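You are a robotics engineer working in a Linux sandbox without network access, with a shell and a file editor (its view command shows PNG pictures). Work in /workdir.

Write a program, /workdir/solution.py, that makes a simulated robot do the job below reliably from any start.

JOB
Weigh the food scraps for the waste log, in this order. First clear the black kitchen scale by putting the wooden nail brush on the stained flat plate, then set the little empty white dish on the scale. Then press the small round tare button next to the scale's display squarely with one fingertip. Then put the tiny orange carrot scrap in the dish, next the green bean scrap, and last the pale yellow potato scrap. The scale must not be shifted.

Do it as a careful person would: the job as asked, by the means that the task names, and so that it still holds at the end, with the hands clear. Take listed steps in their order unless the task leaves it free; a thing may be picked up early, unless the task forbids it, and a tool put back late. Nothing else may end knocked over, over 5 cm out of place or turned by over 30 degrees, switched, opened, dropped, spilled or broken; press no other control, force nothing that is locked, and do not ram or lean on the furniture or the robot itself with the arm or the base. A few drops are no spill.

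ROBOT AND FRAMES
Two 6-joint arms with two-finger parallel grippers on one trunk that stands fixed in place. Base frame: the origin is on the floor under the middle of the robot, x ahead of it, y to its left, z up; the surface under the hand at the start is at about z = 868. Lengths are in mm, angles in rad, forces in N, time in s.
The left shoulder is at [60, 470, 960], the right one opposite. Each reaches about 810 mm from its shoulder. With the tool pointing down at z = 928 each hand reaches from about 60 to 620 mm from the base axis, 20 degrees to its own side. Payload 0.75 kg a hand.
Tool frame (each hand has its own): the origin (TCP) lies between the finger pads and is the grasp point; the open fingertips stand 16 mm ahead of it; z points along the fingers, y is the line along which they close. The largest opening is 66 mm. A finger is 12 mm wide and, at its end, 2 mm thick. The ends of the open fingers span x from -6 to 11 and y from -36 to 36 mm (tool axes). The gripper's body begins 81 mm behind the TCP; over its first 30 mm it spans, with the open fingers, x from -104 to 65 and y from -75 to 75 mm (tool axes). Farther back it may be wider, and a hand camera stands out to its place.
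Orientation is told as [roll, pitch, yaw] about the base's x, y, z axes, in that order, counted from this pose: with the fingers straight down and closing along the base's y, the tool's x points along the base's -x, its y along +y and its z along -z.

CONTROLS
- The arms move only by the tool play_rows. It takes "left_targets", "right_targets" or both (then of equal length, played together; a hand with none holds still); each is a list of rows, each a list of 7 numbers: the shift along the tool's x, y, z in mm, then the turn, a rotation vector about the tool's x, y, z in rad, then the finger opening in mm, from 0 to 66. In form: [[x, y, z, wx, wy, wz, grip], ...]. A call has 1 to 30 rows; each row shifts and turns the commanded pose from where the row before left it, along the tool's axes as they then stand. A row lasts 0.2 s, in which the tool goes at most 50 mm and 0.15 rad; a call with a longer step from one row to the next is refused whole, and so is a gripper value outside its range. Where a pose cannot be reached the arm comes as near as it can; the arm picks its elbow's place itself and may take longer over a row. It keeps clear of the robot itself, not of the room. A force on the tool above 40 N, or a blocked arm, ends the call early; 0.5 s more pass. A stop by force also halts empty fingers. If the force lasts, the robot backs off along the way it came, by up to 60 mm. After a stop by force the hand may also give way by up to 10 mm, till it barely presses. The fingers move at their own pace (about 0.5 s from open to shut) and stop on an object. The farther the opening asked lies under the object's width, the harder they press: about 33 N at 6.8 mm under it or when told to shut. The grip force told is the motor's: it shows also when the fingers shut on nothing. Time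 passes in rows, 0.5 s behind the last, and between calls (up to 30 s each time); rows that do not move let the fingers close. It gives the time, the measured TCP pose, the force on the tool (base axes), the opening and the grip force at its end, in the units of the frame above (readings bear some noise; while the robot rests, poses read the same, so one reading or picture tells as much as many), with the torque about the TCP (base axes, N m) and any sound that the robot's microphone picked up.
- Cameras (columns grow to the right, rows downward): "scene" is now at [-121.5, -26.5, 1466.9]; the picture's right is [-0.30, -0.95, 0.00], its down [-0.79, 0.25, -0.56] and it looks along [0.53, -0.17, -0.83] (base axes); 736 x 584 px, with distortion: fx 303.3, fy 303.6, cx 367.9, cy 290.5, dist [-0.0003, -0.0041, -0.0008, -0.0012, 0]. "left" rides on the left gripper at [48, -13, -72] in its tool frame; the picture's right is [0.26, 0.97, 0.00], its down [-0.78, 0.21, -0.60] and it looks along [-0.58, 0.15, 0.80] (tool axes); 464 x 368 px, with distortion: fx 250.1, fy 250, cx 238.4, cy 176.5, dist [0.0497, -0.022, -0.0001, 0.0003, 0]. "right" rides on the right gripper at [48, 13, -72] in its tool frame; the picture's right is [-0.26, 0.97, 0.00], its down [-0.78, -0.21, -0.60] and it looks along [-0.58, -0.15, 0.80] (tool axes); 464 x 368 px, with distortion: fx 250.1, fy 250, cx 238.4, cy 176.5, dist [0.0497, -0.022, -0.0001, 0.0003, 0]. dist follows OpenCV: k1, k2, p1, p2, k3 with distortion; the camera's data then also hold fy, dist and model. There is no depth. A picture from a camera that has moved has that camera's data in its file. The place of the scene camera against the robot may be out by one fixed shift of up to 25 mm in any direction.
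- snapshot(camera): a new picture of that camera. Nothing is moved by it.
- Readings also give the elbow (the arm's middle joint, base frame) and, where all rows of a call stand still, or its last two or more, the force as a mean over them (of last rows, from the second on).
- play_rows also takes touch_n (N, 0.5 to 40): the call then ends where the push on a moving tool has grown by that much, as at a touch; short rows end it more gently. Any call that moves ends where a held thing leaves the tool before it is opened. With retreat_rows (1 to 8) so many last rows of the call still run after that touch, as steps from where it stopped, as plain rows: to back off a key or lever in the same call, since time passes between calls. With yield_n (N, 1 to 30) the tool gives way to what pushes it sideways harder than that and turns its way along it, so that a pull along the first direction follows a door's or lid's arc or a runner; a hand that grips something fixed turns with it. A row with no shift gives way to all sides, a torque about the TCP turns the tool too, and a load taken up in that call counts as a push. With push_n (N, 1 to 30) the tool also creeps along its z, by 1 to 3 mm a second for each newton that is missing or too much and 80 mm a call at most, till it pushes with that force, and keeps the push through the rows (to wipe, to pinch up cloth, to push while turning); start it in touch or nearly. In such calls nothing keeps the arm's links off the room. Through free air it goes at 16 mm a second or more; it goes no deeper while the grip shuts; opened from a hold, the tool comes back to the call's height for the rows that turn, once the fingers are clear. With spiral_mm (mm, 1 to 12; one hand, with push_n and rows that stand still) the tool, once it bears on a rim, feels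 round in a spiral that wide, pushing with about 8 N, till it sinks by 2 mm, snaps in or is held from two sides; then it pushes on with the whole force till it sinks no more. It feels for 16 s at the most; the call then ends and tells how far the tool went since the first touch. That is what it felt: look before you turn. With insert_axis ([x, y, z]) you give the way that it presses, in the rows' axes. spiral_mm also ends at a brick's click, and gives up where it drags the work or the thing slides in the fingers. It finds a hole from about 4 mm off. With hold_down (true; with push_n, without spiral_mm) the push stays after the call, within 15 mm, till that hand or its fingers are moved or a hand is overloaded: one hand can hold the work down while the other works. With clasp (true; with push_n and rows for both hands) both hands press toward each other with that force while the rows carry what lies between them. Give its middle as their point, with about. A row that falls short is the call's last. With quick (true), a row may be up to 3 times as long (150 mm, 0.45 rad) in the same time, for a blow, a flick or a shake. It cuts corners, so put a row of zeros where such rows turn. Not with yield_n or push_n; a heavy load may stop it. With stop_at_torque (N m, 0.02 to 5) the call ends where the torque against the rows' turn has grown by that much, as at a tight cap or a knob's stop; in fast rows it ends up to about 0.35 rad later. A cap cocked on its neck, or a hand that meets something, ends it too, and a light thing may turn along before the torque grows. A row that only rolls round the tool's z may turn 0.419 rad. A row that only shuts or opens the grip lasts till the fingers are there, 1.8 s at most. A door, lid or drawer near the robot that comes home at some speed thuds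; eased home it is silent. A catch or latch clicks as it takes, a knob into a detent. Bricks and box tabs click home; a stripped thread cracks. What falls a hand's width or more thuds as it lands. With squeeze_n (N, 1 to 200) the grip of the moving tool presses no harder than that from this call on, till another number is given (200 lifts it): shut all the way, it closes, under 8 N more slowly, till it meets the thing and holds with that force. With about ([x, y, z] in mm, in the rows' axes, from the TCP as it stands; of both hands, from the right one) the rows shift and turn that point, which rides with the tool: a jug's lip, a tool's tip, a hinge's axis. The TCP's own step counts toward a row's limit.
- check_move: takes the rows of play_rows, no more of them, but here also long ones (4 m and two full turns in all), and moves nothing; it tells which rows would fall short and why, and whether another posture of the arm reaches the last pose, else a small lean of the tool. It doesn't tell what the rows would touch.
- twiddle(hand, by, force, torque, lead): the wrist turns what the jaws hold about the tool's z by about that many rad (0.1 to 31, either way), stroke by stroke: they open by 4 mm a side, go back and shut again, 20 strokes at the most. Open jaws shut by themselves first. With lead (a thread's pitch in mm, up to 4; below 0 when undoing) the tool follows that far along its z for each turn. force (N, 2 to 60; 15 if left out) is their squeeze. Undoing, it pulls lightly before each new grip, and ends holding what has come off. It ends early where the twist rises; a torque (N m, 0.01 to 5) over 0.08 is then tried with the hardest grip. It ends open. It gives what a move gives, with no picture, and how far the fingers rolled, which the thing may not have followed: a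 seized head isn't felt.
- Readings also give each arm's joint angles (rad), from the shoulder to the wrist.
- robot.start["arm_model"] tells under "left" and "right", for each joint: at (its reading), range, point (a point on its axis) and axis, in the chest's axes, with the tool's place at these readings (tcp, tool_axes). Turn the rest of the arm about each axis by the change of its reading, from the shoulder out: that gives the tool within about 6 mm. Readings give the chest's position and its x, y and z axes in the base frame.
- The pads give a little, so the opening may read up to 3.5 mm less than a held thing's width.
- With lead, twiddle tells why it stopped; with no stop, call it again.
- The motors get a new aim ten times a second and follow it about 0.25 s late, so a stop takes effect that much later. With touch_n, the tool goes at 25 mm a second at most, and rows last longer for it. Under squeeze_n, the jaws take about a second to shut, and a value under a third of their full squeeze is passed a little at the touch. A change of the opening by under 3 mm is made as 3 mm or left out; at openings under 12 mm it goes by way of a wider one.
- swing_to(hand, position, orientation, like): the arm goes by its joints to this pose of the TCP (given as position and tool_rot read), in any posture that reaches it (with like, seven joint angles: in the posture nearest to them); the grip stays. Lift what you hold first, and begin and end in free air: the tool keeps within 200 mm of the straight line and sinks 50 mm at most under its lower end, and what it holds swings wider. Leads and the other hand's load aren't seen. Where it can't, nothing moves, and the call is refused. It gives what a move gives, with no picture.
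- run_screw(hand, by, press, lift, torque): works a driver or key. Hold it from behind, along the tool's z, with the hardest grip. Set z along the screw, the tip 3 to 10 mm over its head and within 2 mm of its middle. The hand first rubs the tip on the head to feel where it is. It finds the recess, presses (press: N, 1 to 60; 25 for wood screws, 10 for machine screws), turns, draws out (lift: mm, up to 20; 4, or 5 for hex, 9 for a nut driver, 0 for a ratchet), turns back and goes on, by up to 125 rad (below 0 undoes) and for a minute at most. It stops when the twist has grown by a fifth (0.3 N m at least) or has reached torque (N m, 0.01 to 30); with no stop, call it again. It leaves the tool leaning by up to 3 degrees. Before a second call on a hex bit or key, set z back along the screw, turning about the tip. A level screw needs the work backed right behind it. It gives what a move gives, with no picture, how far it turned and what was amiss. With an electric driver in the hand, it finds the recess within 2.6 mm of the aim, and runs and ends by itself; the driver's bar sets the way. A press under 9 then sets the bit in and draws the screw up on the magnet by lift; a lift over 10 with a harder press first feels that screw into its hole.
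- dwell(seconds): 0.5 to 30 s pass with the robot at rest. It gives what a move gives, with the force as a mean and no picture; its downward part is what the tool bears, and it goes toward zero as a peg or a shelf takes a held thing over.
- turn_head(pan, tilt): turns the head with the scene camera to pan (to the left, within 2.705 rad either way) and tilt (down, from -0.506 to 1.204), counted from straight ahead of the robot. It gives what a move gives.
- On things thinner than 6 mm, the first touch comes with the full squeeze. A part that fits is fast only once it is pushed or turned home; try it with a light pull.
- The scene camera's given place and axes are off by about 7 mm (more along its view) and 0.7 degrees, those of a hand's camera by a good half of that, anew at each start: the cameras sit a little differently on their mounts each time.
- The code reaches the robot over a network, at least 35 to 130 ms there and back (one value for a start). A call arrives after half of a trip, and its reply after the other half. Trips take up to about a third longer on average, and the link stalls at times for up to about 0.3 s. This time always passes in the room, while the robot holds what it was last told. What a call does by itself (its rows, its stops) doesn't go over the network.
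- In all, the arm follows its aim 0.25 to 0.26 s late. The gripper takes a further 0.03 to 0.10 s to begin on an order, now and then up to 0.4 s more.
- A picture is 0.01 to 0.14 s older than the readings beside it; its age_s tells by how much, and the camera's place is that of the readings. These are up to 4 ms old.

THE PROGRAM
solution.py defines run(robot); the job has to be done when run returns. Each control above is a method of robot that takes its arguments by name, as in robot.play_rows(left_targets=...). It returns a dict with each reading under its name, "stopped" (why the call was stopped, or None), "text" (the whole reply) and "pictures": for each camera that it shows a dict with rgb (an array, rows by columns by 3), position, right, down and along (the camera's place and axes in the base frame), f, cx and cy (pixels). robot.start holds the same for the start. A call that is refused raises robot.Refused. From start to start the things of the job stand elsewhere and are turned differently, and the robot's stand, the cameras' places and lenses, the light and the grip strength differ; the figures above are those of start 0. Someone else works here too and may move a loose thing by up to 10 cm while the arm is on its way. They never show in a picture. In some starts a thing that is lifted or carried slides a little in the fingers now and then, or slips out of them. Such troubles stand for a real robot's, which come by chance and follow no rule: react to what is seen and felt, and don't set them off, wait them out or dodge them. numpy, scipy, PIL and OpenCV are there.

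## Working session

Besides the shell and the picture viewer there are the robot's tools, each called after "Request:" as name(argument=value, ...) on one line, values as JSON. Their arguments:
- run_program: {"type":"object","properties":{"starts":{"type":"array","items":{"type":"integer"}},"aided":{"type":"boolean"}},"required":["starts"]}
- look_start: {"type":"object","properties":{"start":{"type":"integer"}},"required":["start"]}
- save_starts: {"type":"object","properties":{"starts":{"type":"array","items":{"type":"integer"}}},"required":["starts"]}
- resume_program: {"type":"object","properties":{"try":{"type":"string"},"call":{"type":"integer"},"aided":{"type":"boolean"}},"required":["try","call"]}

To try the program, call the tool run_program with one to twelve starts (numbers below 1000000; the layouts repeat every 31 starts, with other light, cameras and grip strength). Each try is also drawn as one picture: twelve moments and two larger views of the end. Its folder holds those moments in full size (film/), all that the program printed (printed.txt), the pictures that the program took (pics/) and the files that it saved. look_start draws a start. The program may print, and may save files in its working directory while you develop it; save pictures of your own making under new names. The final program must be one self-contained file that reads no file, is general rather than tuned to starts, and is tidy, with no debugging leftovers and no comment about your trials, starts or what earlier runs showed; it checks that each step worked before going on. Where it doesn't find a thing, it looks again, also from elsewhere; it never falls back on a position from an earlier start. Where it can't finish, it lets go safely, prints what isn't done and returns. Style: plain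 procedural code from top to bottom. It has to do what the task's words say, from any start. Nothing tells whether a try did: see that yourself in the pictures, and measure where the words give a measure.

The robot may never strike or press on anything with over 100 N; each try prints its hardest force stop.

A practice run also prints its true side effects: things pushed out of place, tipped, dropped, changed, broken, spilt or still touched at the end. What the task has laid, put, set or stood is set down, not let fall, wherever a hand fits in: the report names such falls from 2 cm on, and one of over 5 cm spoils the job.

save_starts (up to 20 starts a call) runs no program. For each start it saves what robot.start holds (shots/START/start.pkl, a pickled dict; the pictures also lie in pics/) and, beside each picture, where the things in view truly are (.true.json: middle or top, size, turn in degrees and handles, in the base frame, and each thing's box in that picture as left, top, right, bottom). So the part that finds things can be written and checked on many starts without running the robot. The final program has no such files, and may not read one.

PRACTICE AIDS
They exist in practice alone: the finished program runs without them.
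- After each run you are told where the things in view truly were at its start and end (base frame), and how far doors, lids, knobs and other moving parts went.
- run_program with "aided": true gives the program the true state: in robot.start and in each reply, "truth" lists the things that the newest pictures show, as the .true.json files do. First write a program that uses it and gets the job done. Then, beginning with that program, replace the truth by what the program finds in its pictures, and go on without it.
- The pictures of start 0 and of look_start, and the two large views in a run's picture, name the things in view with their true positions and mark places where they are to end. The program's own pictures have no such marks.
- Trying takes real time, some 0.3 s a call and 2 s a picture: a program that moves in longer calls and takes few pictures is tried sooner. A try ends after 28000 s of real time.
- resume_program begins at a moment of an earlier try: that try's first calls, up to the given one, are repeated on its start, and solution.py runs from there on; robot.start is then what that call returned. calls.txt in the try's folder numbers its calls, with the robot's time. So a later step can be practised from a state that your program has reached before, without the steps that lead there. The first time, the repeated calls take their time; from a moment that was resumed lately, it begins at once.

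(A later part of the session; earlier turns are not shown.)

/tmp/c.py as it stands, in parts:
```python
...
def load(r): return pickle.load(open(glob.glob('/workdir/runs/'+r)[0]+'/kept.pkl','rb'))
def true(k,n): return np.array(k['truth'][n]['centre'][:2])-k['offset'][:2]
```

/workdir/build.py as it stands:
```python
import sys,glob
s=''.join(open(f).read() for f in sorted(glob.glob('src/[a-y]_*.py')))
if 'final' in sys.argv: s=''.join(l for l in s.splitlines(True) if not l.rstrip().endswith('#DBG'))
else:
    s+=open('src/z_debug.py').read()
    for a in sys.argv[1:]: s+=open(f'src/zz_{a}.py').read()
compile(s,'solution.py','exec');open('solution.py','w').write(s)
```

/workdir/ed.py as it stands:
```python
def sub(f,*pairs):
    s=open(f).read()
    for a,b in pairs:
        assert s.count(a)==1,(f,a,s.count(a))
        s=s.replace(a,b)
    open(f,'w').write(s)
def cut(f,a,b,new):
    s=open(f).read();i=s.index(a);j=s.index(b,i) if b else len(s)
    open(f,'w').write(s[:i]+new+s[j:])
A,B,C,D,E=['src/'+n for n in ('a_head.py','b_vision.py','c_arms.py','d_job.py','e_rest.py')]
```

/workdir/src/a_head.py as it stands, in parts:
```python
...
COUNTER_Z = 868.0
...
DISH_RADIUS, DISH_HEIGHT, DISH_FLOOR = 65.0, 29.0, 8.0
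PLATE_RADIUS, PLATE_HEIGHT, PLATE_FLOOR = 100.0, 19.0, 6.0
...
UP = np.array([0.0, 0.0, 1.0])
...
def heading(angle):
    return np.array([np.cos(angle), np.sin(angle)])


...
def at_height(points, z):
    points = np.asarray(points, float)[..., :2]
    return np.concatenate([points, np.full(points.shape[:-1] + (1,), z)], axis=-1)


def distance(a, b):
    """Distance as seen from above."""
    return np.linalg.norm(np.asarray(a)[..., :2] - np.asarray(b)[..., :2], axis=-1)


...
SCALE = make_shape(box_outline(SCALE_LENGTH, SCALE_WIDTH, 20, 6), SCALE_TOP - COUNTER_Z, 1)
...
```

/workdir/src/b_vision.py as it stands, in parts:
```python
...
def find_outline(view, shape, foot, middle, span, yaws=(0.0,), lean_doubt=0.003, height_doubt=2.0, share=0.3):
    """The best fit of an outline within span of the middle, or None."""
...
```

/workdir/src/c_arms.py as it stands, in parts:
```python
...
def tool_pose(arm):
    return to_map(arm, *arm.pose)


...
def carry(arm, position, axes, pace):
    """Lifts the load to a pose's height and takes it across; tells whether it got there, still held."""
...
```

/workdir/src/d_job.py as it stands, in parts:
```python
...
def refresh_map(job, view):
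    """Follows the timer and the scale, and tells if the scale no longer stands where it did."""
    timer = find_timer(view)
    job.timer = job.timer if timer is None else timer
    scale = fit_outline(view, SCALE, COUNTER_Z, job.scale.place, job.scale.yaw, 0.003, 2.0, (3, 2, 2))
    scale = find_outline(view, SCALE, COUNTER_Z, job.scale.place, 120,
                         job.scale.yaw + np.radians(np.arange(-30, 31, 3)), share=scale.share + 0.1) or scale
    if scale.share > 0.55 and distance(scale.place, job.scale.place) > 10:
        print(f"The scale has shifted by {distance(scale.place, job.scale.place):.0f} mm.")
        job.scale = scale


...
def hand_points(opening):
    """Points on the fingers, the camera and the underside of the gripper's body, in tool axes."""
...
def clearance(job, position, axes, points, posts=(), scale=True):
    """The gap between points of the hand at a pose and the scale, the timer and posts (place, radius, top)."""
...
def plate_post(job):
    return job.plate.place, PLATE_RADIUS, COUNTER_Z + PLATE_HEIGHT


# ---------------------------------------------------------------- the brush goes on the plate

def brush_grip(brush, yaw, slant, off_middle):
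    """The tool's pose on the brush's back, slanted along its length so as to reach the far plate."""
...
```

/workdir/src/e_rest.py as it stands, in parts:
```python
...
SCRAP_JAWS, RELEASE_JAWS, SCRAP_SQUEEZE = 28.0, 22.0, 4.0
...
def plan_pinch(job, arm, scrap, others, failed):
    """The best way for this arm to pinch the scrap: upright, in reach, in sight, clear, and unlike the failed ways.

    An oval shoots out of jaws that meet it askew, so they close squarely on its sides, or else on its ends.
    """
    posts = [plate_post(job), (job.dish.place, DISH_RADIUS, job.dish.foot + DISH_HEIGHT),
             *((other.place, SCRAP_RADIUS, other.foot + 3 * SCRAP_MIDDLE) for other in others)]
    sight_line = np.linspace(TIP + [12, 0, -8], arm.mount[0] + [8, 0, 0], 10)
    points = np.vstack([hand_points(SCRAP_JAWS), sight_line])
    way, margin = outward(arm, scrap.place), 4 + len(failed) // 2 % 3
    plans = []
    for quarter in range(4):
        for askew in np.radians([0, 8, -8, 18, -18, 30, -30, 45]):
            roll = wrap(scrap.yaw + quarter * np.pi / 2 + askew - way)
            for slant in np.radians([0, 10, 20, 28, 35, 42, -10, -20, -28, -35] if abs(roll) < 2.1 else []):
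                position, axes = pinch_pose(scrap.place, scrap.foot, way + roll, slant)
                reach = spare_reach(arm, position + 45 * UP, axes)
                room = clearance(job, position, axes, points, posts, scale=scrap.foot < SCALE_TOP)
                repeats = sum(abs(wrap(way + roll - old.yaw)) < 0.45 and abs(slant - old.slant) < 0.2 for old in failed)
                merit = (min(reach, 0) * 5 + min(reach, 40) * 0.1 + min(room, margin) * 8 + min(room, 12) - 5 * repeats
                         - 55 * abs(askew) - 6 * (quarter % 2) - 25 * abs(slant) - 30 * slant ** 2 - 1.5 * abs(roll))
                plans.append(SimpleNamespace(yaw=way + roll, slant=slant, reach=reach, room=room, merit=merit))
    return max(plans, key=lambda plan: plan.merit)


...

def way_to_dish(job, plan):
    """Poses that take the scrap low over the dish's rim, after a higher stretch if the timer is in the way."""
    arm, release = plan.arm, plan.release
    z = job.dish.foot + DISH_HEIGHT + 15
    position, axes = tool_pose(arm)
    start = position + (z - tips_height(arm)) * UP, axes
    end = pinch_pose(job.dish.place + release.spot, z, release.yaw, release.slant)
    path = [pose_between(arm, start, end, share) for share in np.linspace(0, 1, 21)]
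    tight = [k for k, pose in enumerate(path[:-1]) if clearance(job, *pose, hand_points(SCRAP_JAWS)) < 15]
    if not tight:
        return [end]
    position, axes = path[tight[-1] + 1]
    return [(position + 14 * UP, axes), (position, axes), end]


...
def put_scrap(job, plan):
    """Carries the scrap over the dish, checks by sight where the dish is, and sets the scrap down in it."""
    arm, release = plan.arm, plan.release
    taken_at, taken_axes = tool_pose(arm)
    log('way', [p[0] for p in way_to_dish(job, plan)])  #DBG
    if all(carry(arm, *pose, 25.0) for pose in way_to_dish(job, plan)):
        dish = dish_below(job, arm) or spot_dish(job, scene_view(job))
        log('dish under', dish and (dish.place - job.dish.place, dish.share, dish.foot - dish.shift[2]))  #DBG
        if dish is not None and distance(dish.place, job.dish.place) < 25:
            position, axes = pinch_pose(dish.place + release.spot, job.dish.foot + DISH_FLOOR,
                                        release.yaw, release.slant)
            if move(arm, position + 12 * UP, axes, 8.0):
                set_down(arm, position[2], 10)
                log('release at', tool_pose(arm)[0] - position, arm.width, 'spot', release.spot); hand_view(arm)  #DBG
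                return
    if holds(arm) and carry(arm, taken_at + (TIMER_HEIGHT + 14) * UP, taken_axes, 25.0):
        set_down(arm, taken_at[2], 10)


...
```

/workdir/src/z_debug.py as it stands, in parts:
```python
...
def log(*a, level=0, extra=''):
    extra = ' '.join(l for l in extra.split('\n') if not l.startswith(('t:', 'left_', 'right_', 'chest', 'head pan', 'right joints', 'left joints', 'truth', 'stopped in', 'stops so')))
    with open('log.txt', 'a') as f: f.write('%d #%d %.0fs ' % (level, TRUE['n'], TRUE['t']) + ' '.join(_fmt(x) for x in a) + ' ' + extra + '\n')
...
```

```bash
cd /workdir && ls runs/039_start1076/pics | grep -v json | tr '\n' ' ' | cut -c1-900; echo; cat runs/039_start1076/printed.txt; ls runs/039_start1076; sed -n 150,185p runs/039_start1076/calls.txt | tr '\n' ';'
```

```text
000_left.png 000_right.png 000_scene.png 005_scene.png 008_left.png 010_left.png 014_right.png 017_right.png 020_scene.png 021_scene.png 024_right.png 026_right.png 033_scene.png 054_scene.png 055_scene.png 056_scene.png 060_left.png 062_left.png 104_scene.png 108_right.png 110_right.png 129_right.png 133_scene.png 134_scene.png 135_scene.png 137_right.png 141_right.png 143_right.png 156_right.png 165_right.png 168_right.png 171_scene.png 172_scene.png 174_right.png 176_right.png 180_right.png 184_right.png 189_right.png 197_left.png 201_left.png 206_left.png 211_right.png 214_right.png 217_left.png 219_left.png 221_left.png 224_left.png 226_left.png 228_left.png 231_right.png 233_right.png 236_right.png 239_left.png 241_left.png 243_left.png 

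Stopped: the carrot scrap was not found. Not done: carrot scrap in the dish, bean scrap in the dish, potato scrap in the dish, last check.
calls.txt
film
film.png
pics
printed.txt
solution.py
150 236.6 s play_rows;151 236.7 s snapshot;152 237.9 s play_rows;153 241.4 s play_rows;154 242.5 s play_rows;155 242.6 s snapshot;156 243.9 s play_rows;157 249.5 s play_rows;158 250.8 s play_rows;159 250.9 s snapshot;160 252.5 s play_rows;161 259.2 s play_rows;162 260.6 s play_rows;163 266.1 s play_rows;164 267.3 s play_rows;165 268.8 s play_rows;166 268.9 s snapshot;167 270.2 s play_rows;168 273.6 s play_rows;169 274.8 s play_rows;170 274.9 s snapshot;171 276.1 s play_rows;172 281.8 s play_rows;173 283.0 s play_rows;174 283.0 s snapshot;175 284.7 s play_rows;176 291.4 s play_rows;177 292.8 s play_rows;178 296.5 s play_rows;179 296.6 s snapshot;180 299.7 s play_rows;181 299.8 s snapshot;182 304.1 s play_rows;183 307.5 s play_rows;184 307.6 s snapshot;185 309.7 s play_rows;
```

```bash
cd /workdir && python3 - <<'E'
import cv2,numpy as np
r='runs/039_start1076/pics/'
a=cv2.imread(r+'135_scene.png');b=cv2.imread(r+'171_scene.png')
c=[cv2.imread(r+f) for f in ('156_right.png','165_right.png','168_right.png')]
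top=np.hstack([a[120:480,20:716],b[120:480,20:716]])
cv2.imwrite('v/a.png',np.vstack([top,np.hstack(c)]))
E
sed -n 85,125p runs/039_start1076/calls.txt | tr '\n' ';'
```

```text
85 141.7 s play_rows;86 142.9 s play_rows;87 143.0 s snapshot;88 145.0 s play_rows;89 145.1 s snapshot;90 146.7 s play_rows;91 147.4 s play_rows;92 148.2 s play_rows;93 149.1 s play_rows;94 149.8 s play_rows;95 150.6 s play_rows;96 151.4 s play_rows;97 152.2 s play_rows;98 152.9 s play_rows;99 153.7 s play_rows;100 154.5 s play_rows;101 155.4 s play_rows;102 158.1 s play_rows;103 159.4 s play_rows;104 161.2 s play_rows;105 162.4 s play_rows;106 162.5 s snapshot;107 164.3 s play_rows;108 170.3 s play_rows;109 170.4 s snapshot;110 171.3 s snapshot;111 171.9 s snapshot;112 176.7 s play_rows;113 176.8 s snapshot;114 178.3 s play_rows;115 183.7 s play_rows;116 183.8 s snapshot;117 186.1 s play_rows;118 186.1 s snapshot;119 187.8 s play_rows;120 188.6 s play_rows;121 189.3 s play_rows;122 190.2 s play_rows;123 191.0 s play_rows;124 191.8 s play_rows;125 192.6 s play_rows;
```

View /workdir/v/a.png

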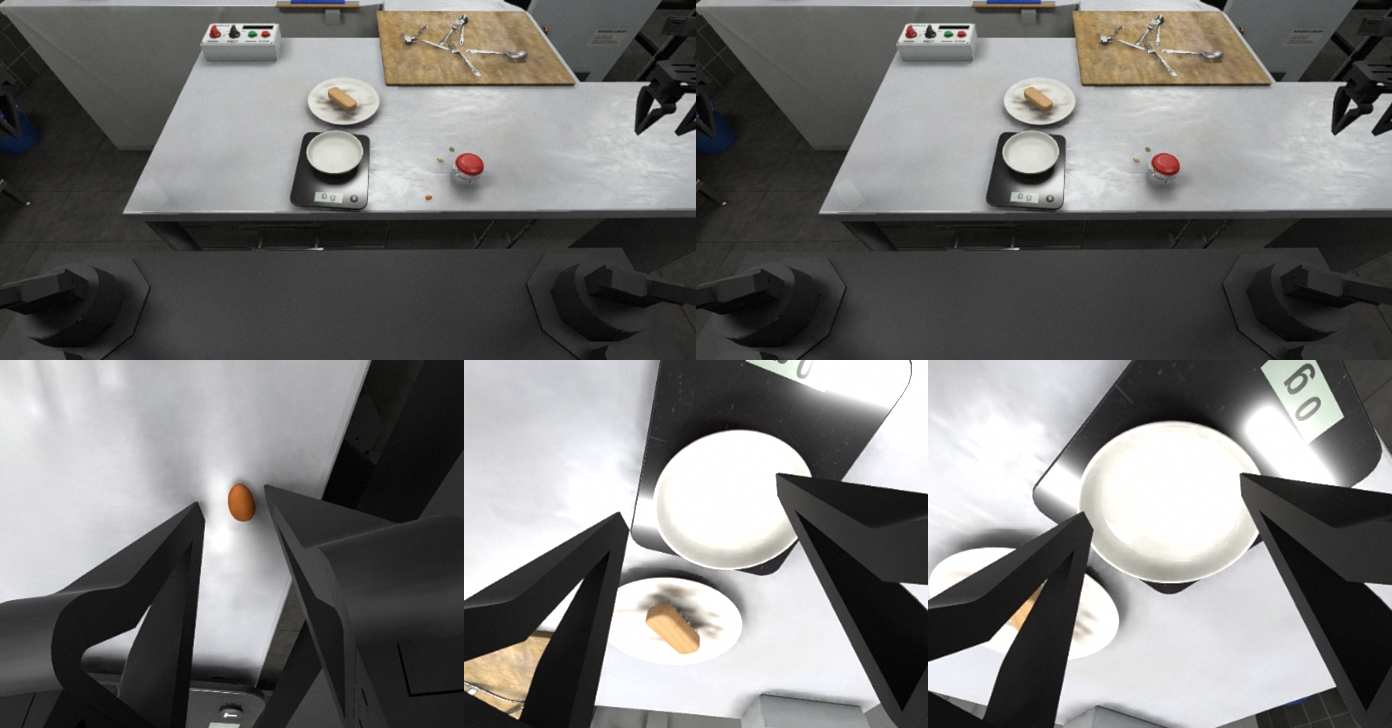

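```bash
cd /workdir && cat src/z_debug.py | head -90; grep -l "" runs/*/log.txt | wc -l; grep -h "^.*play.*\(left the\|slip\|leaves\|lost\)" runs/02*/log.txt | head -5 | cut -c1-260
```

```text
import pickle as _pickle, sys as _sys
np.set_printoptions(precision=1, suppress=True, linewidth=250)
TRUE = {'offset': np.zeros(3), 'now': {}, 'n': 0, 't': 0}
KEPT = []
def _fmt(a):
    if isinstance(a, (float, np.floating)): return '%.2f' % a
    if isinstance(a, tuple): return '(' + ' '.join(_fmt(x) for x in a) + ')'
    if isinstance(a, dict): return '%s tilt %s z %s' % (a.get('centre'), a.get('tilt'), a.get('foot_top_z'))
    return str(a)
def log(*a, level=0, extra=''):
    extra = ' '.join(l for l in extra.split('\n') if not l.startswith(('t:', 'left_', 'right_', 'chest', 'head pan', 'right joints', 'left joints', 'truth', 'stopped in', 'stops so')))
    with open('log.txt', 'a') as f: f.write('%d #%d %.0fs ' % (level, TRUE['n'], TRUE['t']) + ' '.join(_fmt(x) for x in a) + ' ' + extra + '\n')
def keep(view, cam):
    fn = _sys._getframe(2).f_code.co_name
    if fn == 'look_from': fn = _sys._getframe(3).f_code.co_name
    d = {k: v for k, v in vars(view).items() if k != 'gray'}
    d.update(rgb=view.rgb.astype(np.uint8), free=view.free.astype(np.uint8), cam=cam, fn=fn, n=TRUE['n'], truth=dict(TRUE['now']), offset=TRUE['offset'].copy())
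    KEPT.append(d); log('pic', len(KEPT) - 1, cam, fn, level=1)
REC = []
def record(arm, poses, reply):
    q = joints_of_pose(arm, *arm.pose, arm.joints)
    REC.append(dict(hand=arm.hand, n=TRUE['n'], rows=len(poses), q=q, cmd=joints_of_pose(arm, *arm.aim, q), read=arm.joints, pose=arm.pose, aim=arm.aim,
                    force=reply[arm.hand + '_contact_force'], stopped=reply['stopped'], fn=[_sys._getframe(k).f_code.co_name for k in (2, 3, 4)], width=arm.width, opening=arm.opening))
def anchor(job):
    if 'kitchen scale' in TRUE['now']: TRUE['offset'][:2] = np.array(TRUE['now']['kitchen scale']['centre'][:2]) - job.scale.place
def err(name, place):
    t = TRUE['now'].get(name)
    return place if t is None else 'e' + str(place + TRUE['offset'][:2] - t['centre'][:2])
class _Proxy:
    def __init__(s, robot): s._r = robot; s.start = robot.start; s.Refused = robot.Refused; s._see(robot.start)
    def _see(s, r):
        for t in r.get('truth', []): TRUE['now'][t['name']] = t
        TRUE['t'] = r.get('t', TRUE['t'])
    def __getattr__(s, name):
        def call(**kw):
            r = getattr(s._r, name)(**kw); TRUE['n'] += 1; s._see(r); return r
        return call
_run = run
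def run(robot):
    try: _run(_Proxy(robot))
    except Exception:
        import traceback; log('CRASH', traceback.format_exc()); print(traceback.format_exc()[-200:])
    finally: _pickle.dump(KEPT, open('kept.pkl', 'wb')); _pickle.dump(REC, open('rec.pkl', 'wb'))
127
0 #764 1048s play right 8 [ 373.3 -246.2  903.5] [0. 0. 0.] [0.2, 0.1, 0.6] 0.20 stopped in row 3 (right hand): the held thing left the tool; the commanded pose is now the measured one 
0 #792 1092s play right 8 [ 365.6 -255.4  916.8] [0. 0. 0.] [3.3, 1.2, 1.3] 0.00 stopped in row 5 (right hand): the held thing left the tool; the commanded pose is now the measured one 
0 #307 394s play right 8 [ 395.4 -185.3  906. ] [0. 0. 0.] [3.4, 2.6, 1.9] 5.40 stopped in row 4 (right hand): the held thing left the tool; the commanded pose is now the measured one 
0 #655 830s play right 8 [ 378.1 -186.8  900.1] [0. 0. 0.] [2.6, 1.8, 1.2] 0.40 stopped in row 3 (right hand): the held thing left the tool; the commanded pose is now the measured one 
0 #279 370s play right 8 [ 456.2 -265.6  917.8] [0. 0. 0.] [1.2, 0.2, 1.0] 0.00 stopped in row 5 (right hand): the held thing left the tool; the commanded pose is now the measured one 
```

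```bash
cd /workdir && cat > /tmp/s.py <<'E'
import glob,re,pickle,numpy as np,os
rows=[];carries=0
for run in sorted(glob.glob('runs/02[2-9]_start*')):
    if not os.path.exists(run+'/kept.pkl'): continue
    L=open(run+'/log.txt').read().split('\n')
    carries+=sum(' way ' in l for l in L)
    ev=[l for l in L if 'held thing left' in l]
    if not ev: continue
    K=pickle.load(open(run+'/kept.pkl','rb'));R=pickle.load(open(run+'/rec.pkl','rb'))
    for l in ev:
        n=int(l.split()[1][1:])
        r=[r for r in R if r['n']==n][0]
        before=[k for k in K if k['n']<n][-1]; after=[k for k in K if k['n']>n and k['cam']=='scene']
        if not after: continue
        after=after[0]
        kind=[x for x in L[:L.index(l)] if re.match(r'0 #\d+ \d+s (scraps|brush plan|dish plan)',x)][-1].split()
        if kind[3]!='scraps': print(run[5:],n,kind[3],r['fn'],r['pose'][0].round());continue
        name=kind[4]+' scrap'
        if name not in before['truth'] or name not in after['truth']: continue
        i=R.index(r) if False else [j for j,x in enumerate(R) if x is r][0]
        grip=[x for x in R[:i] if x['fn'][0]=='set_jaws' and x['hand']==r['hand']][-1]
        b=np.array(before['truth'][name]['centre']);a=np.array(after['truth'][name]['centre'])
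        drop=b+(r['pose'][0]-grip['pose'][0])
        print(run[5:],n,name[:6],r['fn'][1:],'lifted %.0f moved %.0f'%(drop[2]-b[2],np.linalg.norm(drop[:2]-b[:2])),'rolled',(a-drop)[:2].round(),'%.0f'%np.linalg.norm((a-drop)[:2]),'z %.0f'%a[2])
print(carries)
E
python3 /tmp/s.py
```

```text
023_start10 179 carrot ['rise', 'carry'] lifted 17 moved 2 rolled [-1. -1.] 1 z 889
023_start10 248 carrot ['rise', 'carry'] lifted 26 moved 1 rolled [2. 2.] 3 z 889
023_start15 339 bean s ['rise', 'carry'] lifted 28 moved 3 rolled [2. 0.] 2 z 889
023_start19 544 potato ['rise', 'carry'] lifted 17 moved 0 rolled [2. 0.] 2 z 889
023_start9 135 carrot ['carry', 'put_scrap'] lifted 62 moved 106 rolled [ 60. -75.] 96 z 871
023_start9 504 bean s ['rise', 'carry'] lifted 39 moved 2 rolled [-12.  52.] 53 z 889
024_start10 153 carrot ['rise', 'carry'] lifted 55 moved 1 rolled [17. 13.] 22 z 871
024_start19 223 carrot ['set_down', 'put_scrap'] lifted 5 moved 112 rolled [ -36. -108.] 114 z 897
024_start9 56 dish ['move', 'rise', 'carry'] [361. 349. 939.]
025_start36 139 carrot ['carry', '<genexpr>'] lifted 64 moved 62 rolled [48.  5.] 48 z 871
025_start37 294 potato ['rise', 'carry'] lifted 39 moved 2 rolled [13. -1.] 13 z 871
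025_start38 57 dish ['move', 'carry', 'put_dish'] [ 378. -129.  947.]
025_start49 227 bean s ['carry', '<genexpr>'] lifted 63 moved 59 rolled [-29. -96.] 100 z 871
026_start10 25 brush ['move', 'carry', 'put_brush'] [352.  25. 941.]
026_start10 41 brush ['move', 'rise', 'carry'] [348.  25. 944.]
026_start10 57 brush ['move', 'rise', 'carry'] [351.  24. 941.]
026_start10 381 potato ['carry', 'put_scrap'] lifted 63 moved 211 rolled [   1. -104.] 105 z 871
026_start14 426 potato ['rise', 'carry'] lifted 14 moved 7 rolled [-6. -6.] 9 z 871
026_start14 479 potato ['carry', '<genexpr>'] lifted 68 moved 197 rolled [-88. -56.] 104 z 871
026_start5 55 dish ['move', 'rise', 'carry'] [332. 342. 940.]
026_start5 220 bean s ['carry', 'put_scrap'] lifted 63 moved 141 rolled [  21. -143.] 145 z 871
027_start32 25 brush ['move', 'carry', 'put_brush'] [582. -21. 943.]
027_start32 221 carrot ['take_scrap', 'weigh_scrap'] lifted -108 moved 11 rolled [-8. -6.] 10 z 871
027_start32 368 carrot ['rise', 'carry'] lifted 22 moved 0 rolled [-3.  2.] 4 z 871
027_start32 509 carrot ['take_scrap', 'weigh_scrap'] lifted -108 moved 15 rolled [-13.  -4.] 13 z 871
027_start48 25 brush ['move', 'carry', 'put_brush'] [410.  54. 937.]
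027_start48 208 bean s ['carry', '<genexpr>'] lifted 61 moved 130 rolled [-47. -48.] 67 z 871
027_start48 293 potato ['carry', '<genexpr>'] lifted 67 moved 95 rolled [-25.   2.] 25 z 897
028_start55 149 carrot ['set_down', 'put_scrap'] lifted 27 moved 137 rolled [  28. -126.] 129 z 897
028_start55 238 potato ['carry', '<genexpr>'] lifted 68 moved 223 rolled [ 59. -58.] 83 z 871
028_start56 24 brush ['move', 'rise', 'carry'] [399. -21. 943.]
028_start56 147 carrot ['carry', '<genexpr>'] lifted 61 moved 32 rolled [ 75. -66.] 100 z 871
028_start63 336 potato ['carry', '<genexpr>'] lifted 61 moved 85 rolled [-24. -26.] 35 z 871
198
```

```bash
cd /workdir && cp -r src src_old6 && cat > /tmp/x.py <<'E'
from ed import *
sub(D,('''    scale = find_outline(view, SCALE, COUNTER_Z, job.scale.place, 120,
                         job.scale.yaw + np.radians(np.arange(-30, 31, 3)), share=scale.share + 0.1) or scale
''','''    if scale.share < 0.6:
        scale = find_outline(view, SCALE, COUNTER_Z, job.scale.place, 120,
                             job.scale.yaw + np.radians(np.arange(-30, 31, 3)), share=scale.share + 0.2) or scale
'''),
('''    return job.plate.place, PLATE_RADIUS, COUNTER_Z + PLATE_HEIGHT
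''','''    return job.plate.place, PLATE_RADIUS, COUNTER_Z + PLATE_HEIGHT


def dish_post(job):
    return job.dish.place, DISH_RADIUS, job.dish.foot + DISH_HEIGHT
'''))
sub(E,('''    posts = [plate_post(job), (job.dish.place, DISH_RADIUS, job.dish.foot + DISH_HEIGHT),
''','''    posts = [plate_post(job), dish_post(job),
'''),
('''def way_to_dish(job, plan):
''','''def leave_edge(job, arm):
    """Takes a scrap in from the counter's front edge, low and as far as there is room; tells if it is still held."""
    position, axes = tool_pose(arm)
    points, far_enough = hand_points(SCRAP_JAWS), job.dish.place[0] + 10
    stops = []
    for way in np.radians([0, 20, -20, 40, -40]):
        stop, step = position + 20 * UP, at_height(8 * heading(way), 0)
        while stop[0] < far_enough and clearance(job, stop + step, axes, points, [dish_post(job)]) > 15:
            stop = stop + step
        stops.append(stop)
    stop = max(stops, key=lambda stop: min(stop[0], far_enough) - 0.3 * distance(stop, position))
    log('leave edge', position, stop, far_enough)  #DBG
    return distance(stop, position) < 25 or carry(arm, stop, axes, 20.0)


def way_to_dish(job, plan):
'''),
('''    log('way', [p[0] for p in way_to_dish(job, plan)])  #DBG
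    if all(carry(arm, *pose, 25.0) for pose in way_to_dish(job, plan)):
''','''    log('way', [p[0] for p in way_to_dish(job, plan)])  #DBG
    if leave_edge(job, arm) and all(carry(arm, *pose, 25.0) for pose in way_to_dish(job, plan)):
'''))
E
PYTHONPATH=.:$PYTHONPATH python3 /tmp/x.py && python3 build.py && cat brief.py show.py | head -60
python3 - <<'E'
import json,glob,numpy as np
seen={}
for s in range(1000,1031):
    t=json.load(open(glob.glob(f'/workdir/shots/{s}/**/*scene.true.json',recursive=True)[0]))
    t=t if isinstance(t,list) else t.get('things',t)
    d={x['name']:x for x in t}
    try:
        sc=d['kitchen scale']['centre']
        print(s%31,'scale x',round(sc[0]),[ (round(d[k+' scrap']['centre'][0]-sc[0]),round(d[k+' scrap']['centre'][1]-sc[1])) for k in ('carrot','bean','potato') if k+' scrap' in d], [(round(v['centre'][0]-sc[0]),round(v['centre'][1]-sc[1])) for k,v in d.items() if 'timer' in k][:1])
    except Exception as e: print(s,e)
E
```

```text
import sys,glob,re
for d in sorted(sum([glob.glob(f'runs/{a}*') for a in sys.argv[1:]],[])):
    L=[l[2:].rstrip() for l in open(d+'/log.txt') if l[0]=='0']
    o=[]
    for l in L:
        l=re.sub(r' +',' ',l);n,t,r=l.split(' ',2)
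        if r.startswith('play'):
            if 'heard' in r and 'stopped' not in r: o.append(n+' '+r[r.index('heard'):][:40])
            elif 'left the tool' in r: o.append(n+' SLIP z'+re.findall(r'\[(.*?)\]',r)[0].split()[2])
            else: o.append(n+' !!'+r[:200])
        elif ' None' in r or 'False' in r or 'CRASH' in r: o.append(n+' '+r[:40])
        elif r.startswith('brush plan'): o.append('BP'+r[10:].split(']')[0]+']')
        elif r.startswith('brush grip'): o.append('bg '+r.split()[2])
        elif r.startswith('dish plan'): o.append('DP '+r.split()[2])
        elif r.startswith(('dish carried','dish set')): o.append(r.split()[1]+' t'+(re.findall(r'tilt (\d+)',r) or ['?'])[0])
        elif r.startswith('scrap plan'): m=re.search(r'plan (\w+) \[(.*?)\].*room (\S+)',r);o.append('SP %s sl%s room %s'%(m[1][0],'/'.join(m[2].split()[2:]),m[3]))
        elif r.startswith('off'): o.append('off '+' '.join(re.findall(r'\[.*?\]',r)[:2]))
        elif r.startswith(('INJECT','uncover','tie EDGE')): o.append(r.replace('tie ',''))
        elif r.startswith('pinch'): o.append(r)
        elif r.startswith('text'): o.append(r)
        elif r.startswith('z fix'): o.append('zf '+r.split()[2])
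        elif r.startswith('no touch') and 'left' not in r: o.append(n+' notouch')
    print(d[5:],' | '.join(o));print()
import sys,pickle,glob,numpy as np
from mont import mont
run=glob.glob(f'runs/*{sys.argv[1]}')[-1];K=pickle.load(open(run+'/kept.pkl','rb'))
sel=eval('list('+sys.argv[2]+')') if len(sys.argv)>2 else range(len(K));sc=float(sys.argv[3]) if len(sys.argv)>3 else .6
ims=[];lab=[]
for i in sel:
    if i>=len(K):continue
    k=K[i];im=k['rgb'].copy()
    if k['cam']=='scene': im=im[70:438,136:600]
    else:
        import cv2
        e=cv2.morphologyEx(k['free'],cv2.MORPH_GRADIENT,np.ones((2,2)));im[e>0]=(0,120,255)
    ims.append(im);lab.append(f"{i} {k['fn']}")
mont(ims,max(1,min(len(ims),int(1900/464/sc))),'v/a.png',sc,lab)
8 scale x 348 [(-77, -109), (81, -241), (106, -335)] [(-8, -262)]
9 scale x 350 [(133, -184), (106, -229), (69, -246)] [(-10, -265)]
10 scale x 330 [(116, -178), (-31, -192), (33, -310)] [(-40, -280)]
11 scale x 280 [(26, -226), (-8, -183), (180, -315)] [(-40, -280)]
12 scale x 380 [(-43, -114), (60, -255), (81, -120)] [(-40, -280)]
13 scale x 308 [(143, -154), (88, -202), (57, -167)] [(-18, -302)]
14 scale x 319 [(-110, -146), (87, -243), (26, -250)] [(-29, -252)]
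15 scale x 343 [(-74, -171), (13, -242), (65, -269)] [(-53, -312)]
16 scale x 330 [(-1, -120), (124, -119), (57, -267)] [(-40, -280)]
17 scale x 330 [(100, -189), (48, -267), (93, -107)] [(-40, -280)]
18 scale x 380 [(58, -169), (86, -210), (118, -300)] [(-40, -280)]
19 scale x 330 [(-86, -208), (50, -248), (121, -342)] [(-40, -280)]
20 scale x 336 [(10, -224), (-2, -173), (91, -296)] [(-46, -290)]
21 scale x 330 [(-97, -256), (55, -117)] [(-40, -280)]
22 scale x 362 [(-77, -215), (65, -297), (30, -261)] [(-22, -306)]
23 scale x 297 [(74, -211), (116, -193), (145, -305)] [(-7, -285)]
24 scale x 343 [(66, -132), (66, -301), (19, -314)] [(-53, -300)]
25 scale x 377 [(78, -252), (50, -215), (107, -175)] [(-37, -269)]
26 scale x 380 [(-2, -108), (67, -292)] [(-40, -280)]
27 scale x 282 [(138, -228), (139, -158), (112, -118)] [(8, -258)]
28 scale x 330 [(-36, -206), (52, -162), (48, -329)] [(-40, -280)]
29 scale x 397 [(6, -211), (-29, -114), (142, -246)] [(-40, -280)]
30 scale x 303 [(-5, -167), (161, -225), (15, -130)] [(-42, -268)]
0 scale x 324 [(0, -250), (64, -165), (81, -346)] [(-34, -316)]
1 scale x 354 [(161, -161), (-27, -216), (124, -231)] [(-14, -291)]
2 scale x 361 [(32, -272), (-70, -248), (87, -193)] [(-71, -326)]
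3 scale x 330 [(72, -221), (-15, -135), (48, -289)] [(-40, -280)]
4 scale x 315 [(43, -188), (132, -193), (38, -243)] [(-25, -281)]
5 scale x 312 [(28, -144), (52, -225), (82, -243)] [(-22, -251)]
6 scale x 294 [(49, -143), (147, -263), (98, -203)] [(-4, -279)]
7 scale x 380 [(19, -165), (114, -198), (116, -325)] [(-40, -258)]
```

Request:
run_program(starts=[1076,14,8,19,21,2], aided=true)

```text
start 1076: the program ran to its end; ended at 374 s after 279 calls; force stops 0; side effects: none; picture: runs/040_start1076/film.png
truly, at the start (base frame, mm): nail brush middle [380.0, 16.0, 903.0], turned -95.0 degrees; used plate middle [600.0, -9.0, 878.0], turned -90.0 degrees; tablet dish middle [422.0, 218.0, 883.0], turned -149.0 degrees; kitchen scale pan top [380.0, 16.0, 886.0], turned -95.0 degrees; kitchen scale tare button middle [272.0, -31.0, 887.0], slid to -0.0 (shut 0.0, open 2.0); carrot scrap middle [285.0, -198.0, 871.0], turned -67.0 degrees; bean scrap middle [427.0, -280.0, 871.0], turned -160.0 degrees; potato scrap middle [392.0, -244.0, 871.0], turned 59.0 degrees; kitchen scale middle [362.0, 17.0, 877.0], turned -95.0 degrees; dial middle [340.0, -289.0, 916.0], turned to 0.0 degrees (shut 0.0, open 355.0); kitchen timer middle [340.0, -289.0, 885.0], turned -90.0 degrees; top bench drawer unit drawer middle [518.0, 150.0, 744.0], slid to 0.0 (shut 0.0, open 475.0)
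truly, at the end (base frame, mm): nail brush middle [588.0, -7.0, 891.0], turned -139.0 degrees; used plate middle [600.0, -9.0, 878.0], turned -90.0 degrees; tablet dish middle [374.0, 19.0, 901.0], turned -164.0 degrees; kitchen scale pan top [380.0, 16.0, 886.0], turned -95.0 degrees; kitchen scale tare button middle [272.0, -31.0, 887.0], slid to -0.0 (shut 0.0, open 2.0); carrot scrap middle [397.0, 24.0, 897.0], turned -133.0 degrees; bean scrap middle [374.0, 7.0, 897.0], turned -124.0 degrees; potato scrap middle [372.0, 39.0, 897.0], turned 53.0 degrees; kitchen scale middle [362.0, 17.0, 877.0], turned -95.0 degrees; dial middle [340.0, -289.0, 916.0], turned to 0.0 degrees (shut 0.0, open 355.0); kitchen timer middle [340.0, -289.0, 885.0], turned -90.0 degrees
truly, parts that move: kitchen scale tare button slides from 0 (shut) to 2 (open) mm: -0 at the start, -0 to 2 on the way, -0 at the end; dial turns from 0 (shut) to 355 (open) degrees: 0 at the start, 0 to 0 on the way, 0 at the end; top bench drawer unit drawer slides from 0 (shut) to 475 (open) mm: 0 at the start, 0 to 0 on the way, 0 at the end; second bench drawer unit drawer slides from 0 (shut) to 475 (open) mm: 0 at the start, 0 to 0 on the way, 0 at the end; red stop button slides from 0 (shut) to 4 (open) mm: -0 at the start, -0 to -0 on the way, -0 at the end; green wash button slides from 0 (shut) to 4 (open) mm: -0 at the start, -0 to -0 on the way, -0 at the end; left bench cupboard door turns from 0 (shut) to 108 (open) degrees: 0 at the start, 0 to 0 on the way, 0 at the end
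Done: the brush is on the plate, the scale is tared and the three scraps are in the dish.

start 14: the program ran to its end; ended at 412 s after 321 calls; force stops 0; side effects: none; picture: runs/040_start14/film.png
truly, at the start (base frame, mm): nail brush middle [337.0, 56.0, 903.0], turned -86.0 degrees; used plate middle [550.0, 83.0, 878.0], turned -90.0 degrees; tablet dish middle [358.0, 293.0, 883.0], turned 27.0 degrees; kitchen scale pan top [337.0, 56.0, 886.0], turned -86.0 degrees; kitchen scale tare button middle [237.0, -6.0, 887.0], slid to -0.0 (shut 0.0, open 2.0); carrot scrap middle [209.0, -91.0, 871.0], turned 8.0 degrees; bean scrap middle [406.0, -188.0, 871.0], turned 133.0 degrees; potato scrap middle [345.0, -195.0, 871.0], turned 111.0 degrees; kitchen scale middle [319.0, 55.0, 877.0], turned -86.0 degrees; dial middle [290.0, -197.0, 916.0], turned to 0.0 degrees (shut 0.0, open 355.0); kitchen timer middle [290.0, -197.0, 885.0], turned -90.0 degrees; top bench drawer unit drawer middle [468.0, 200.0, 744.0], slid to 0.0 (shut 0.0, open 475.0)
truly, at the end (base frame, mm): nail brush middle [556.0, 84.0, 891.0], turned -38.0 degrees; used plate middle [550.0, 83.0, 878.0], turned -90.0 degrees; tablet dish middle [334.0, 54.0, 901.0], turned -7.0 degrees; kitchen scale pan top [337.0, 56.0, 886.0], turned -86.0 degrees; kitchen scale tare button middle [237.0, -6.0, 887.0], slid to -0.0 (shut 0.0, open 2.0); carrot scrap middle [355.0, 63.0, 897.0], turned 65.0 degrees; bean scrap middle [329.0, 45.0, 897.0], turned -118.0 degrees; potato scrap middle [334.0, 80.0, 897.0], turned 155.0 degrees; kitchen scale middle [319.0, 55.0, 877.0], turned -86.0 degrees; dial middle [290.0, -197.0, 916.0], turned to 0.0 degrees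 (shut 0.0, open 355.0); kitchen timer middle [290.0, -197.0, 885.0], turned -90.0 degrees
truly, parts that move: kitchen scale tare button slides from 0 (shut) to 2 (open) mm: -0 at the start, -0 to 2 on the way, -0 at the end; dial turns from 0 (shut) to 355 (open) degrees: 0 at the start, 0 to 0 on the way, 0 at the end; top bench drawer unit drawer slides from 0 (shut) to 475 (open) mm: 0 at the start, 0 to 0 on the way, 0 at the end; second bench drawer unit drawer slides from 0 (shut) to 475 (open) mm: 0 at the start, 0 to 0 on the way, 0 at the end; red stop button slides from 0 (shut) to 4 (open) mm: -0 at the start, -0 to -0 on the way, -0 at the end; green wash button slides from 0 (shut) to 4 (open) mm: -0 at the start, -0 to -0 on the way, -0 at the end; belt switch turns from 0 (shut) to 50 (open) degrees: 0 at the start, 0 to 0 on the way, 0 at the end; left bench cupboard door turns from 0 (shut) to 108 (open) degrees: 0 at the start, 0 to 0 on the way, 0 at the end
Done: the brush is on the plate, the scale is tared and the three scraps are in the dish.

start 8: the program ran to its end; ended at 495 s after 369 calls; force stops 0; side effects: none; picture: runs/040_start8/film.png
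truly, at the start (base frame, mm): nail brush middle [366.0, 48.0, 903.0], turned -91.0 degrees; used plate middle [600.0, 66.0, 878.0], turned -90.0 degrees; tablet dish middle [463.0, 270.0, 883.0], turned -61.0 degrees; kitchen scale pan top [366.0, 48.0, 886.0], turned -91.0 degrees; kitchen scale tare button middle [261.0, -5.0, 887.0], slid to -0.0 (shut 0.0, open 2.0); carrot scrap middle [271.0, -61.0, 871.0], turned 161.0 degrees; bean scrap middle [429.0, -194.0, 871.0], turned -40.0 degrees; potato scrap middle [454.0, -287.0, 871.0], turned 106.0 degrees; kitchen scale middle [348.0, 48.0, 877.0], turned -91.0 degrees; dial middle [340.0, -214.0, 916.0], turned to 0.0 degrees (shut 0.0, open 355.0); kitchen timer middle [340.0, -214.0, 885.0], turned -90.0 degrees; top bench drawer unit drawer middle [518.0, 200.0, 744.0], slid to 0.0 (shut 0.0, open 475.0)
truly, at the end (base frame, mm): nail brush middle [607.0, 69.0, 891.0], turned -36.0 degrees; used plate middle [600.0, 66.0, 878.0], turned -90.0 degrees; tablet dish middle [380.0, 42.0, 901.0], turned -95.0 degrees; kitchen scale pan top [366.0, 48.0, 886.0], turned -91.0 degrees; kitchen scale tare button middle [261.0, -5.0, 887.0], slid to -0.0 (shut 0.0, open 2.0); carrot scrap middle [399.0, 52.0, 897.0], turned 151.0 degrees; bean scrap middle [375.0, 38.0, 897.0], turned -35.0 degrees; potato scrap middle [373.0, 64.0, 897.0], turned 85.0 degrees; kitchen scale middle [348.0, 48.0, 877.0], turned -91.0 degrees; dial middle [340.0, -214.0, 916.0], turned to 0.0 degrees (shut 0.0, open 355.0); kitchen timer middle [340.0, -214.0, 885.0], turned -90.0 degrees
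truly, parts that move: kitchen scale tare button slides from 0 (shut) to 2 (open) mm: -0 at the start, -0 to 2 on the way, -0 at the end; dial turns from 0 (shut) to 355 (open) degrees: 0 at the start, 0 to 0 on the way, 0 at the end; top bench drawer unit drawer slides from 0 (shut) to 475 (open) mm: 0 at the start, 0 to 0 on the way, 0 at the end; second bench drawer unit drawer slides from 0 (shut) to 475 (open) mm: 0 at the start, 0 to 0 on the way, 0 at the end; red stop button slides from 0 (shut) to 4 (open) mm: -0 at the start, -0 to -0 on the way, -0 at the end; green wash button slides from 0 (shut) to 4 (open) mm: -0 at the start, -0 to -0 on the way, -0 at the end; belt switch turns from 0 (shut) to 50 (open) degrees: 0 at the start, 0 to 0 on the way, 0 at the end; left bench cupboard door turns from 0 (shut) to 108 (open) degrees: 0 at the start, 0 to 0 on the way, 0 at the end
Done: the brush is on the plate, the scale is tared and the three scraps are in the dish.

start 19: the program ran to its end; ended at 456 s after 325 calls; force stops 0; side effects: none; picture: runs/040_start19/film.png
truly, at the start (base frame, mm): nail brush middle [348.0, 35.0, 903.0], turned -90.0 degrees; used plate middle [628.0, 92.0, 878.0], turned -127.0 degrees; tablet dish middle [354.0, 329.0, 883.0], turned -114.0 degrees; kitchen scale pan top [348.0, 35.0, 886.0], turned -90.0 degrees; kitchen scale tare button middle [244.0, -20.0, 887.0], slid to -0.0 (shut 0.0, open 2.0); carrot scrap middle [244.0, -174.0, 871.0], turned -27.0 degrees; bean scrap middle [380.0, -213.0, 871.0], turned -59.0 degrees; potato scrap middle [451.0, -308.0, 871.0], turned -49.0 degrees; kitchen scale middle [330.0, 35.0, 877.0], turned -90.0 degrees; dial middle [290.0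, -245.0, 916.0], turned to 0.0 degrees (shut 0.0, open 355.0); kitchen timer middle [290.0, -245.0, 885.0], turned -90.0 degrees; top bench drawer unit drawer middle [468.0, 300.0, 744.0], slid to 0.0 (shut 0.0, open 475.0)
truly, at the end (base frame, mm): nail brush middle [633.0, 95.0, 891.0], turned -32.0 degrees; used plate middle [628.0, 92.0, 878.0], turned -127.0 degrees; tablet dish middle [354.0, 37.0, 901.0], turned -145.0 degrees; kitchen scale pan top [348.0, 35.0, 886.0], turned -90.0 degrees; kitchen scale tare button middle [244.0, -20.0, 887.0], slid to -0.0 (shut 0.0, open 2.0); carrot scrap middle [375.0, 42.0, 897.0], turned 56.0 degrees; bean scrap middle [352.0, 28.0, 897.0], turned -122.0 degrees; potato scrap middle [351.0, 57.0, 897.0], turned 60.0 degrees; kitchen scale middle [330.0, 35.0, 877.0], turned -90.0 degrees; dial middle [290.0, -245.0, 916.0], turned to 0.0 degrees (shut 0.0, open 355.0); kitchen timer middle [290.0, -245.0, 885.0], turned -90.0 degrees
truly, parts that move: kitchen scale tare button slides from 0 (shut) to 2 (open) mm: -0 at the start, -0 to 2 on the way, -0 at the end; dial turns from 0 (shut) to 355 (open) degrees: 0 at the start, 0 to 0 on the way, 0 at the end; top bench drawer unit drawer slides from 0 (shut) to 475 (open) mm: 0 at the start, 0 to 0 on the way, 0 at the end; second bench drawer unit drawer slides from 0 (shut) to 475 (open) mm: 0 at the start, 0 to 0 on the way, 0 at the end; red stop button slides from 0 (shut) to 4 (open) mm: -0 at the start, -0 to -0 on the way, -0 at the end; green wash button slides from 0 (shut) to 4 (open) mm: -0 at the start, -0 to -0 on the way, -0 at the end; belt switch turns from 0 (shut) to 50 (open) degrees: 0 at the start, 0 to 0 on the way, 0 at the end; left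 bench cupboard door turns from 0 (shut) to 108 (open) degrees: 0 at the start, 0 to 0 on the way, 0 at the end
Done: the brush is on the plate, the scale is tared and the three scraps are in the dish.

start 21: the program ran to its end; ended at 475 s after 345 calls; force stops 0; side effects: none; picture: runs/040_start21/film.png
truly, at the start (base frame, mm): nail brush middle [348.0, 29.0, 903.0], turned -90.0 degrees; used plate middle [630.0, 119.0, 878.0], turned -15.0 degrees; tablet dish middle [359.0, 296.0, 883.0], turned 67.0 degrees; kitchen scale pan top [348.0, 29.0, 886.0], turned -90.0 degrees; kitchen scale tare button middle [244.0, -26.0, 887.0], slid to -0.0 (shut 0.0, open 2.0); carrot scrap middle [233.0, -227.0, 871.0], turned -177.0 degrees; bean scrap middle [383.0, -270.0, 871.0], turned 115.0 degrees; potato scrap middle [385.0, -88.0, 871.0], turned 11.0 degrees; kitchen scale middle [330.0, 29.0, 877.0], turned -90.0 degrees; dial middle [290.0, -251.0, 916.0], turned to 0.0 degrees (shut 0.0, open 355.0); kitchen timer middle [290.0, -251.0, 885.0], turned -90.0 degrees; top bench drawer unit drawer middle [468.0, 300.0, 744.0], slid to 0.0 (shut 0.0, open 475.0)
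truly, at the end (base frame, mm): nail brush middle [636.0, 120.0, 891.0], turned -31.0 degrees; used plate middle [630.0, 119.0, 878.0], turned -15.0 degrees; tablet dish middle [341.0, 34.0, 901.0], turned 34.0 degrees; kitchen scale pan top [348.0, 29.0, 886.0], turned -90.0 degrees; kitchen scale tare button middle [244.0, -26.0, 887.0], slid to -0.0 (shut 0.0, open 2.0); carrot scrap middle [358.0, 35.0, 897.0], turned -118.0 degrees; bean scrap middle [336.0, 22.0, 897.0], turned 59.0 degrees; potato scrap middle [339.0, 57.0, 897.0], turned 61.0 degrees; kitchen scale middle [330.0, 29.0, 877.0], turned -90.0 degrees; dial middle [290.0, -251.0, 916.0], turned to 0.0 degrees (shut 0.0, open 355.0); kitchen timer middle [290.0, -251.0, 885.0], turned -90.0 degrees
truly, parts that move: kitchen scale tare button slides from 0 (shut) to 2 (open) mm: -0 at the start, -0 to 2 on the way, -0 at the end; dial turns from 0 (shut) to 355 (open) degrees: 0 at the start, 0 to 0 on the way, 0 at the end; top bench drawer unit drawer slides from 0 (shut) to 475 (open) mm: 0 at the start, 0 to 0 on the way, 0 at the end; second bench drawer unit drawer slides from 0 (shut) to 475 (open) mm: 0 at the start, 0 to 0 on the way, 0 at the end; red stop button slides from 0 (shut) to 4 (open) mm: -0 at the start, -0 to -0 on the way, -0 at the end; green wash button slides from 0 (shut) to 4 (open) mm: -0 at the start, -0 to -0 on the way, -0 at the end; belt switch turns from 0 (shut) to 50 (open) degrees: 0 at the start, 0 to 0 on the way, 0 at the end; left bench cupboard door turns from 0 (shut) to 108 (open) degrees: 0 at the start, 0 to 0 on the way, 0 at the end
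Done: the brush is on the plate, the scale is tared and the three scraps are in the dish.

start 2: the program ran to its end; ended at 414 s after 303 calls; force stops 0; side effects: none; picture: runs/040_start2/film.png
truly, at the start (base frame, mm): nail brush middle [379.0, -49.0, 903.0], turned -101.0 degrees; used plate middle [645.0, -64.0, 878.0], turned -177.0 degrees; tablet dish middle [408.0, 195.0, 883.0], turned -35.0 degrees; kitchen scale pan top [379.0, -49.0, 886.0], turned -101.0 degrees; kitchen scale tare button middle [266.0, -82.0, 887.0], slid to -0.0 (shut 0.0, open 2.0); carrot scrap middle [393.0, -317.0, 871.0], turned -114.0 degrees; bean scrap middle [291.0, -293.0, 871.0], turned 118.0 degrees; potato scrap middle [448.0, -238.0, 871.0], turned -76.0 degrees; kitchen scale middle [361.0, -45.0, 877.0], turned -101.0 degrees; dial middle [290.0, -371.0, 916.0], turned to 0.0 degrees (shut 0.0, open 355.0); kitchen timer middle [290.0, -371.0, 885.0], turned -90.0 degrees; top bench drawer unit drawer middle [468.0, 150.0, 744.0], slid to 0.0 (shut 0.0, open 475.0)
truly, at the end (base frame, mm): nail brush middle [629.0, -67.0, 891.0], turned -145.0 degrees; used plate middle [645.0, -64.0, 878.0], turned -177.0 degrees; tablet dish middle [387.0, -41.0, 901.0], turned -47.0 degrees; kitchen scale pan top [379.0, -49.0, 886.0], turned -101.0 degrees; kitchen scale tare button middle [266.0, -82.0, 887.0], slid to -0.0 (shut 0.0, open 2.0); carrot scrap middle [384.0, -23.0, 897.0], turned -123.0 degrees; bean scrap middle [406.0, -44.0, 897.0], turned -124.0 degrees; potato scrap middle [379.0, -55.0, 897.0], turned 53.0 degrees; kitchen scale middle [361.0, -45.0, 877.0], turned -101.0 degrees; dial middle [290.0, -371.0,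 916.0], turned to 0.0 degrees (shut 0.0, open 355.0); kitchen timer middle [290.0, -371.0, 885.0], turned -90.0 degrees
truly, parts that move: kitchen scale tare button slides from 0 (shut) to 2 (open) mm: -0 at the start, -0 to 2 on the way, -0 at the end; dial turns from 0 (shut) to 355 (open) degrees: 0 at the start, 0 to 0 on the way, 0 at the end; top bench drawer unit drawer slides from 0 (shut) to 475 (open) mm: 0 at the start, 0 to 0 on the way, 0 at the end; second bench drawer unit drawer slides from 0 (shut) to 475 (open) mm: 0 at the start, 0 to 0 on the way, 0 at the end; red stop button slides from 0 (shut) to 4 (open) mm: -0 at the start, -0 to -0 on the way, -0 at the end; green wash button slides from 0 (shut) to 4 (open) mm: -0 at the start, -0 to -0 on the way, -0 at the end; belt switch turns from 0 (shut) to 50 (open) degrees: 0 at the start, 0 to 0 on the way, 0 at the end; left bench cupboard door turns from 0 (shut) to 108 (open) degrees: 0 at the start, 0 to 0 on the way, 0 at the end
Done: the brush is on the plate, the scale is tared and the three scraps are in the dish.
```

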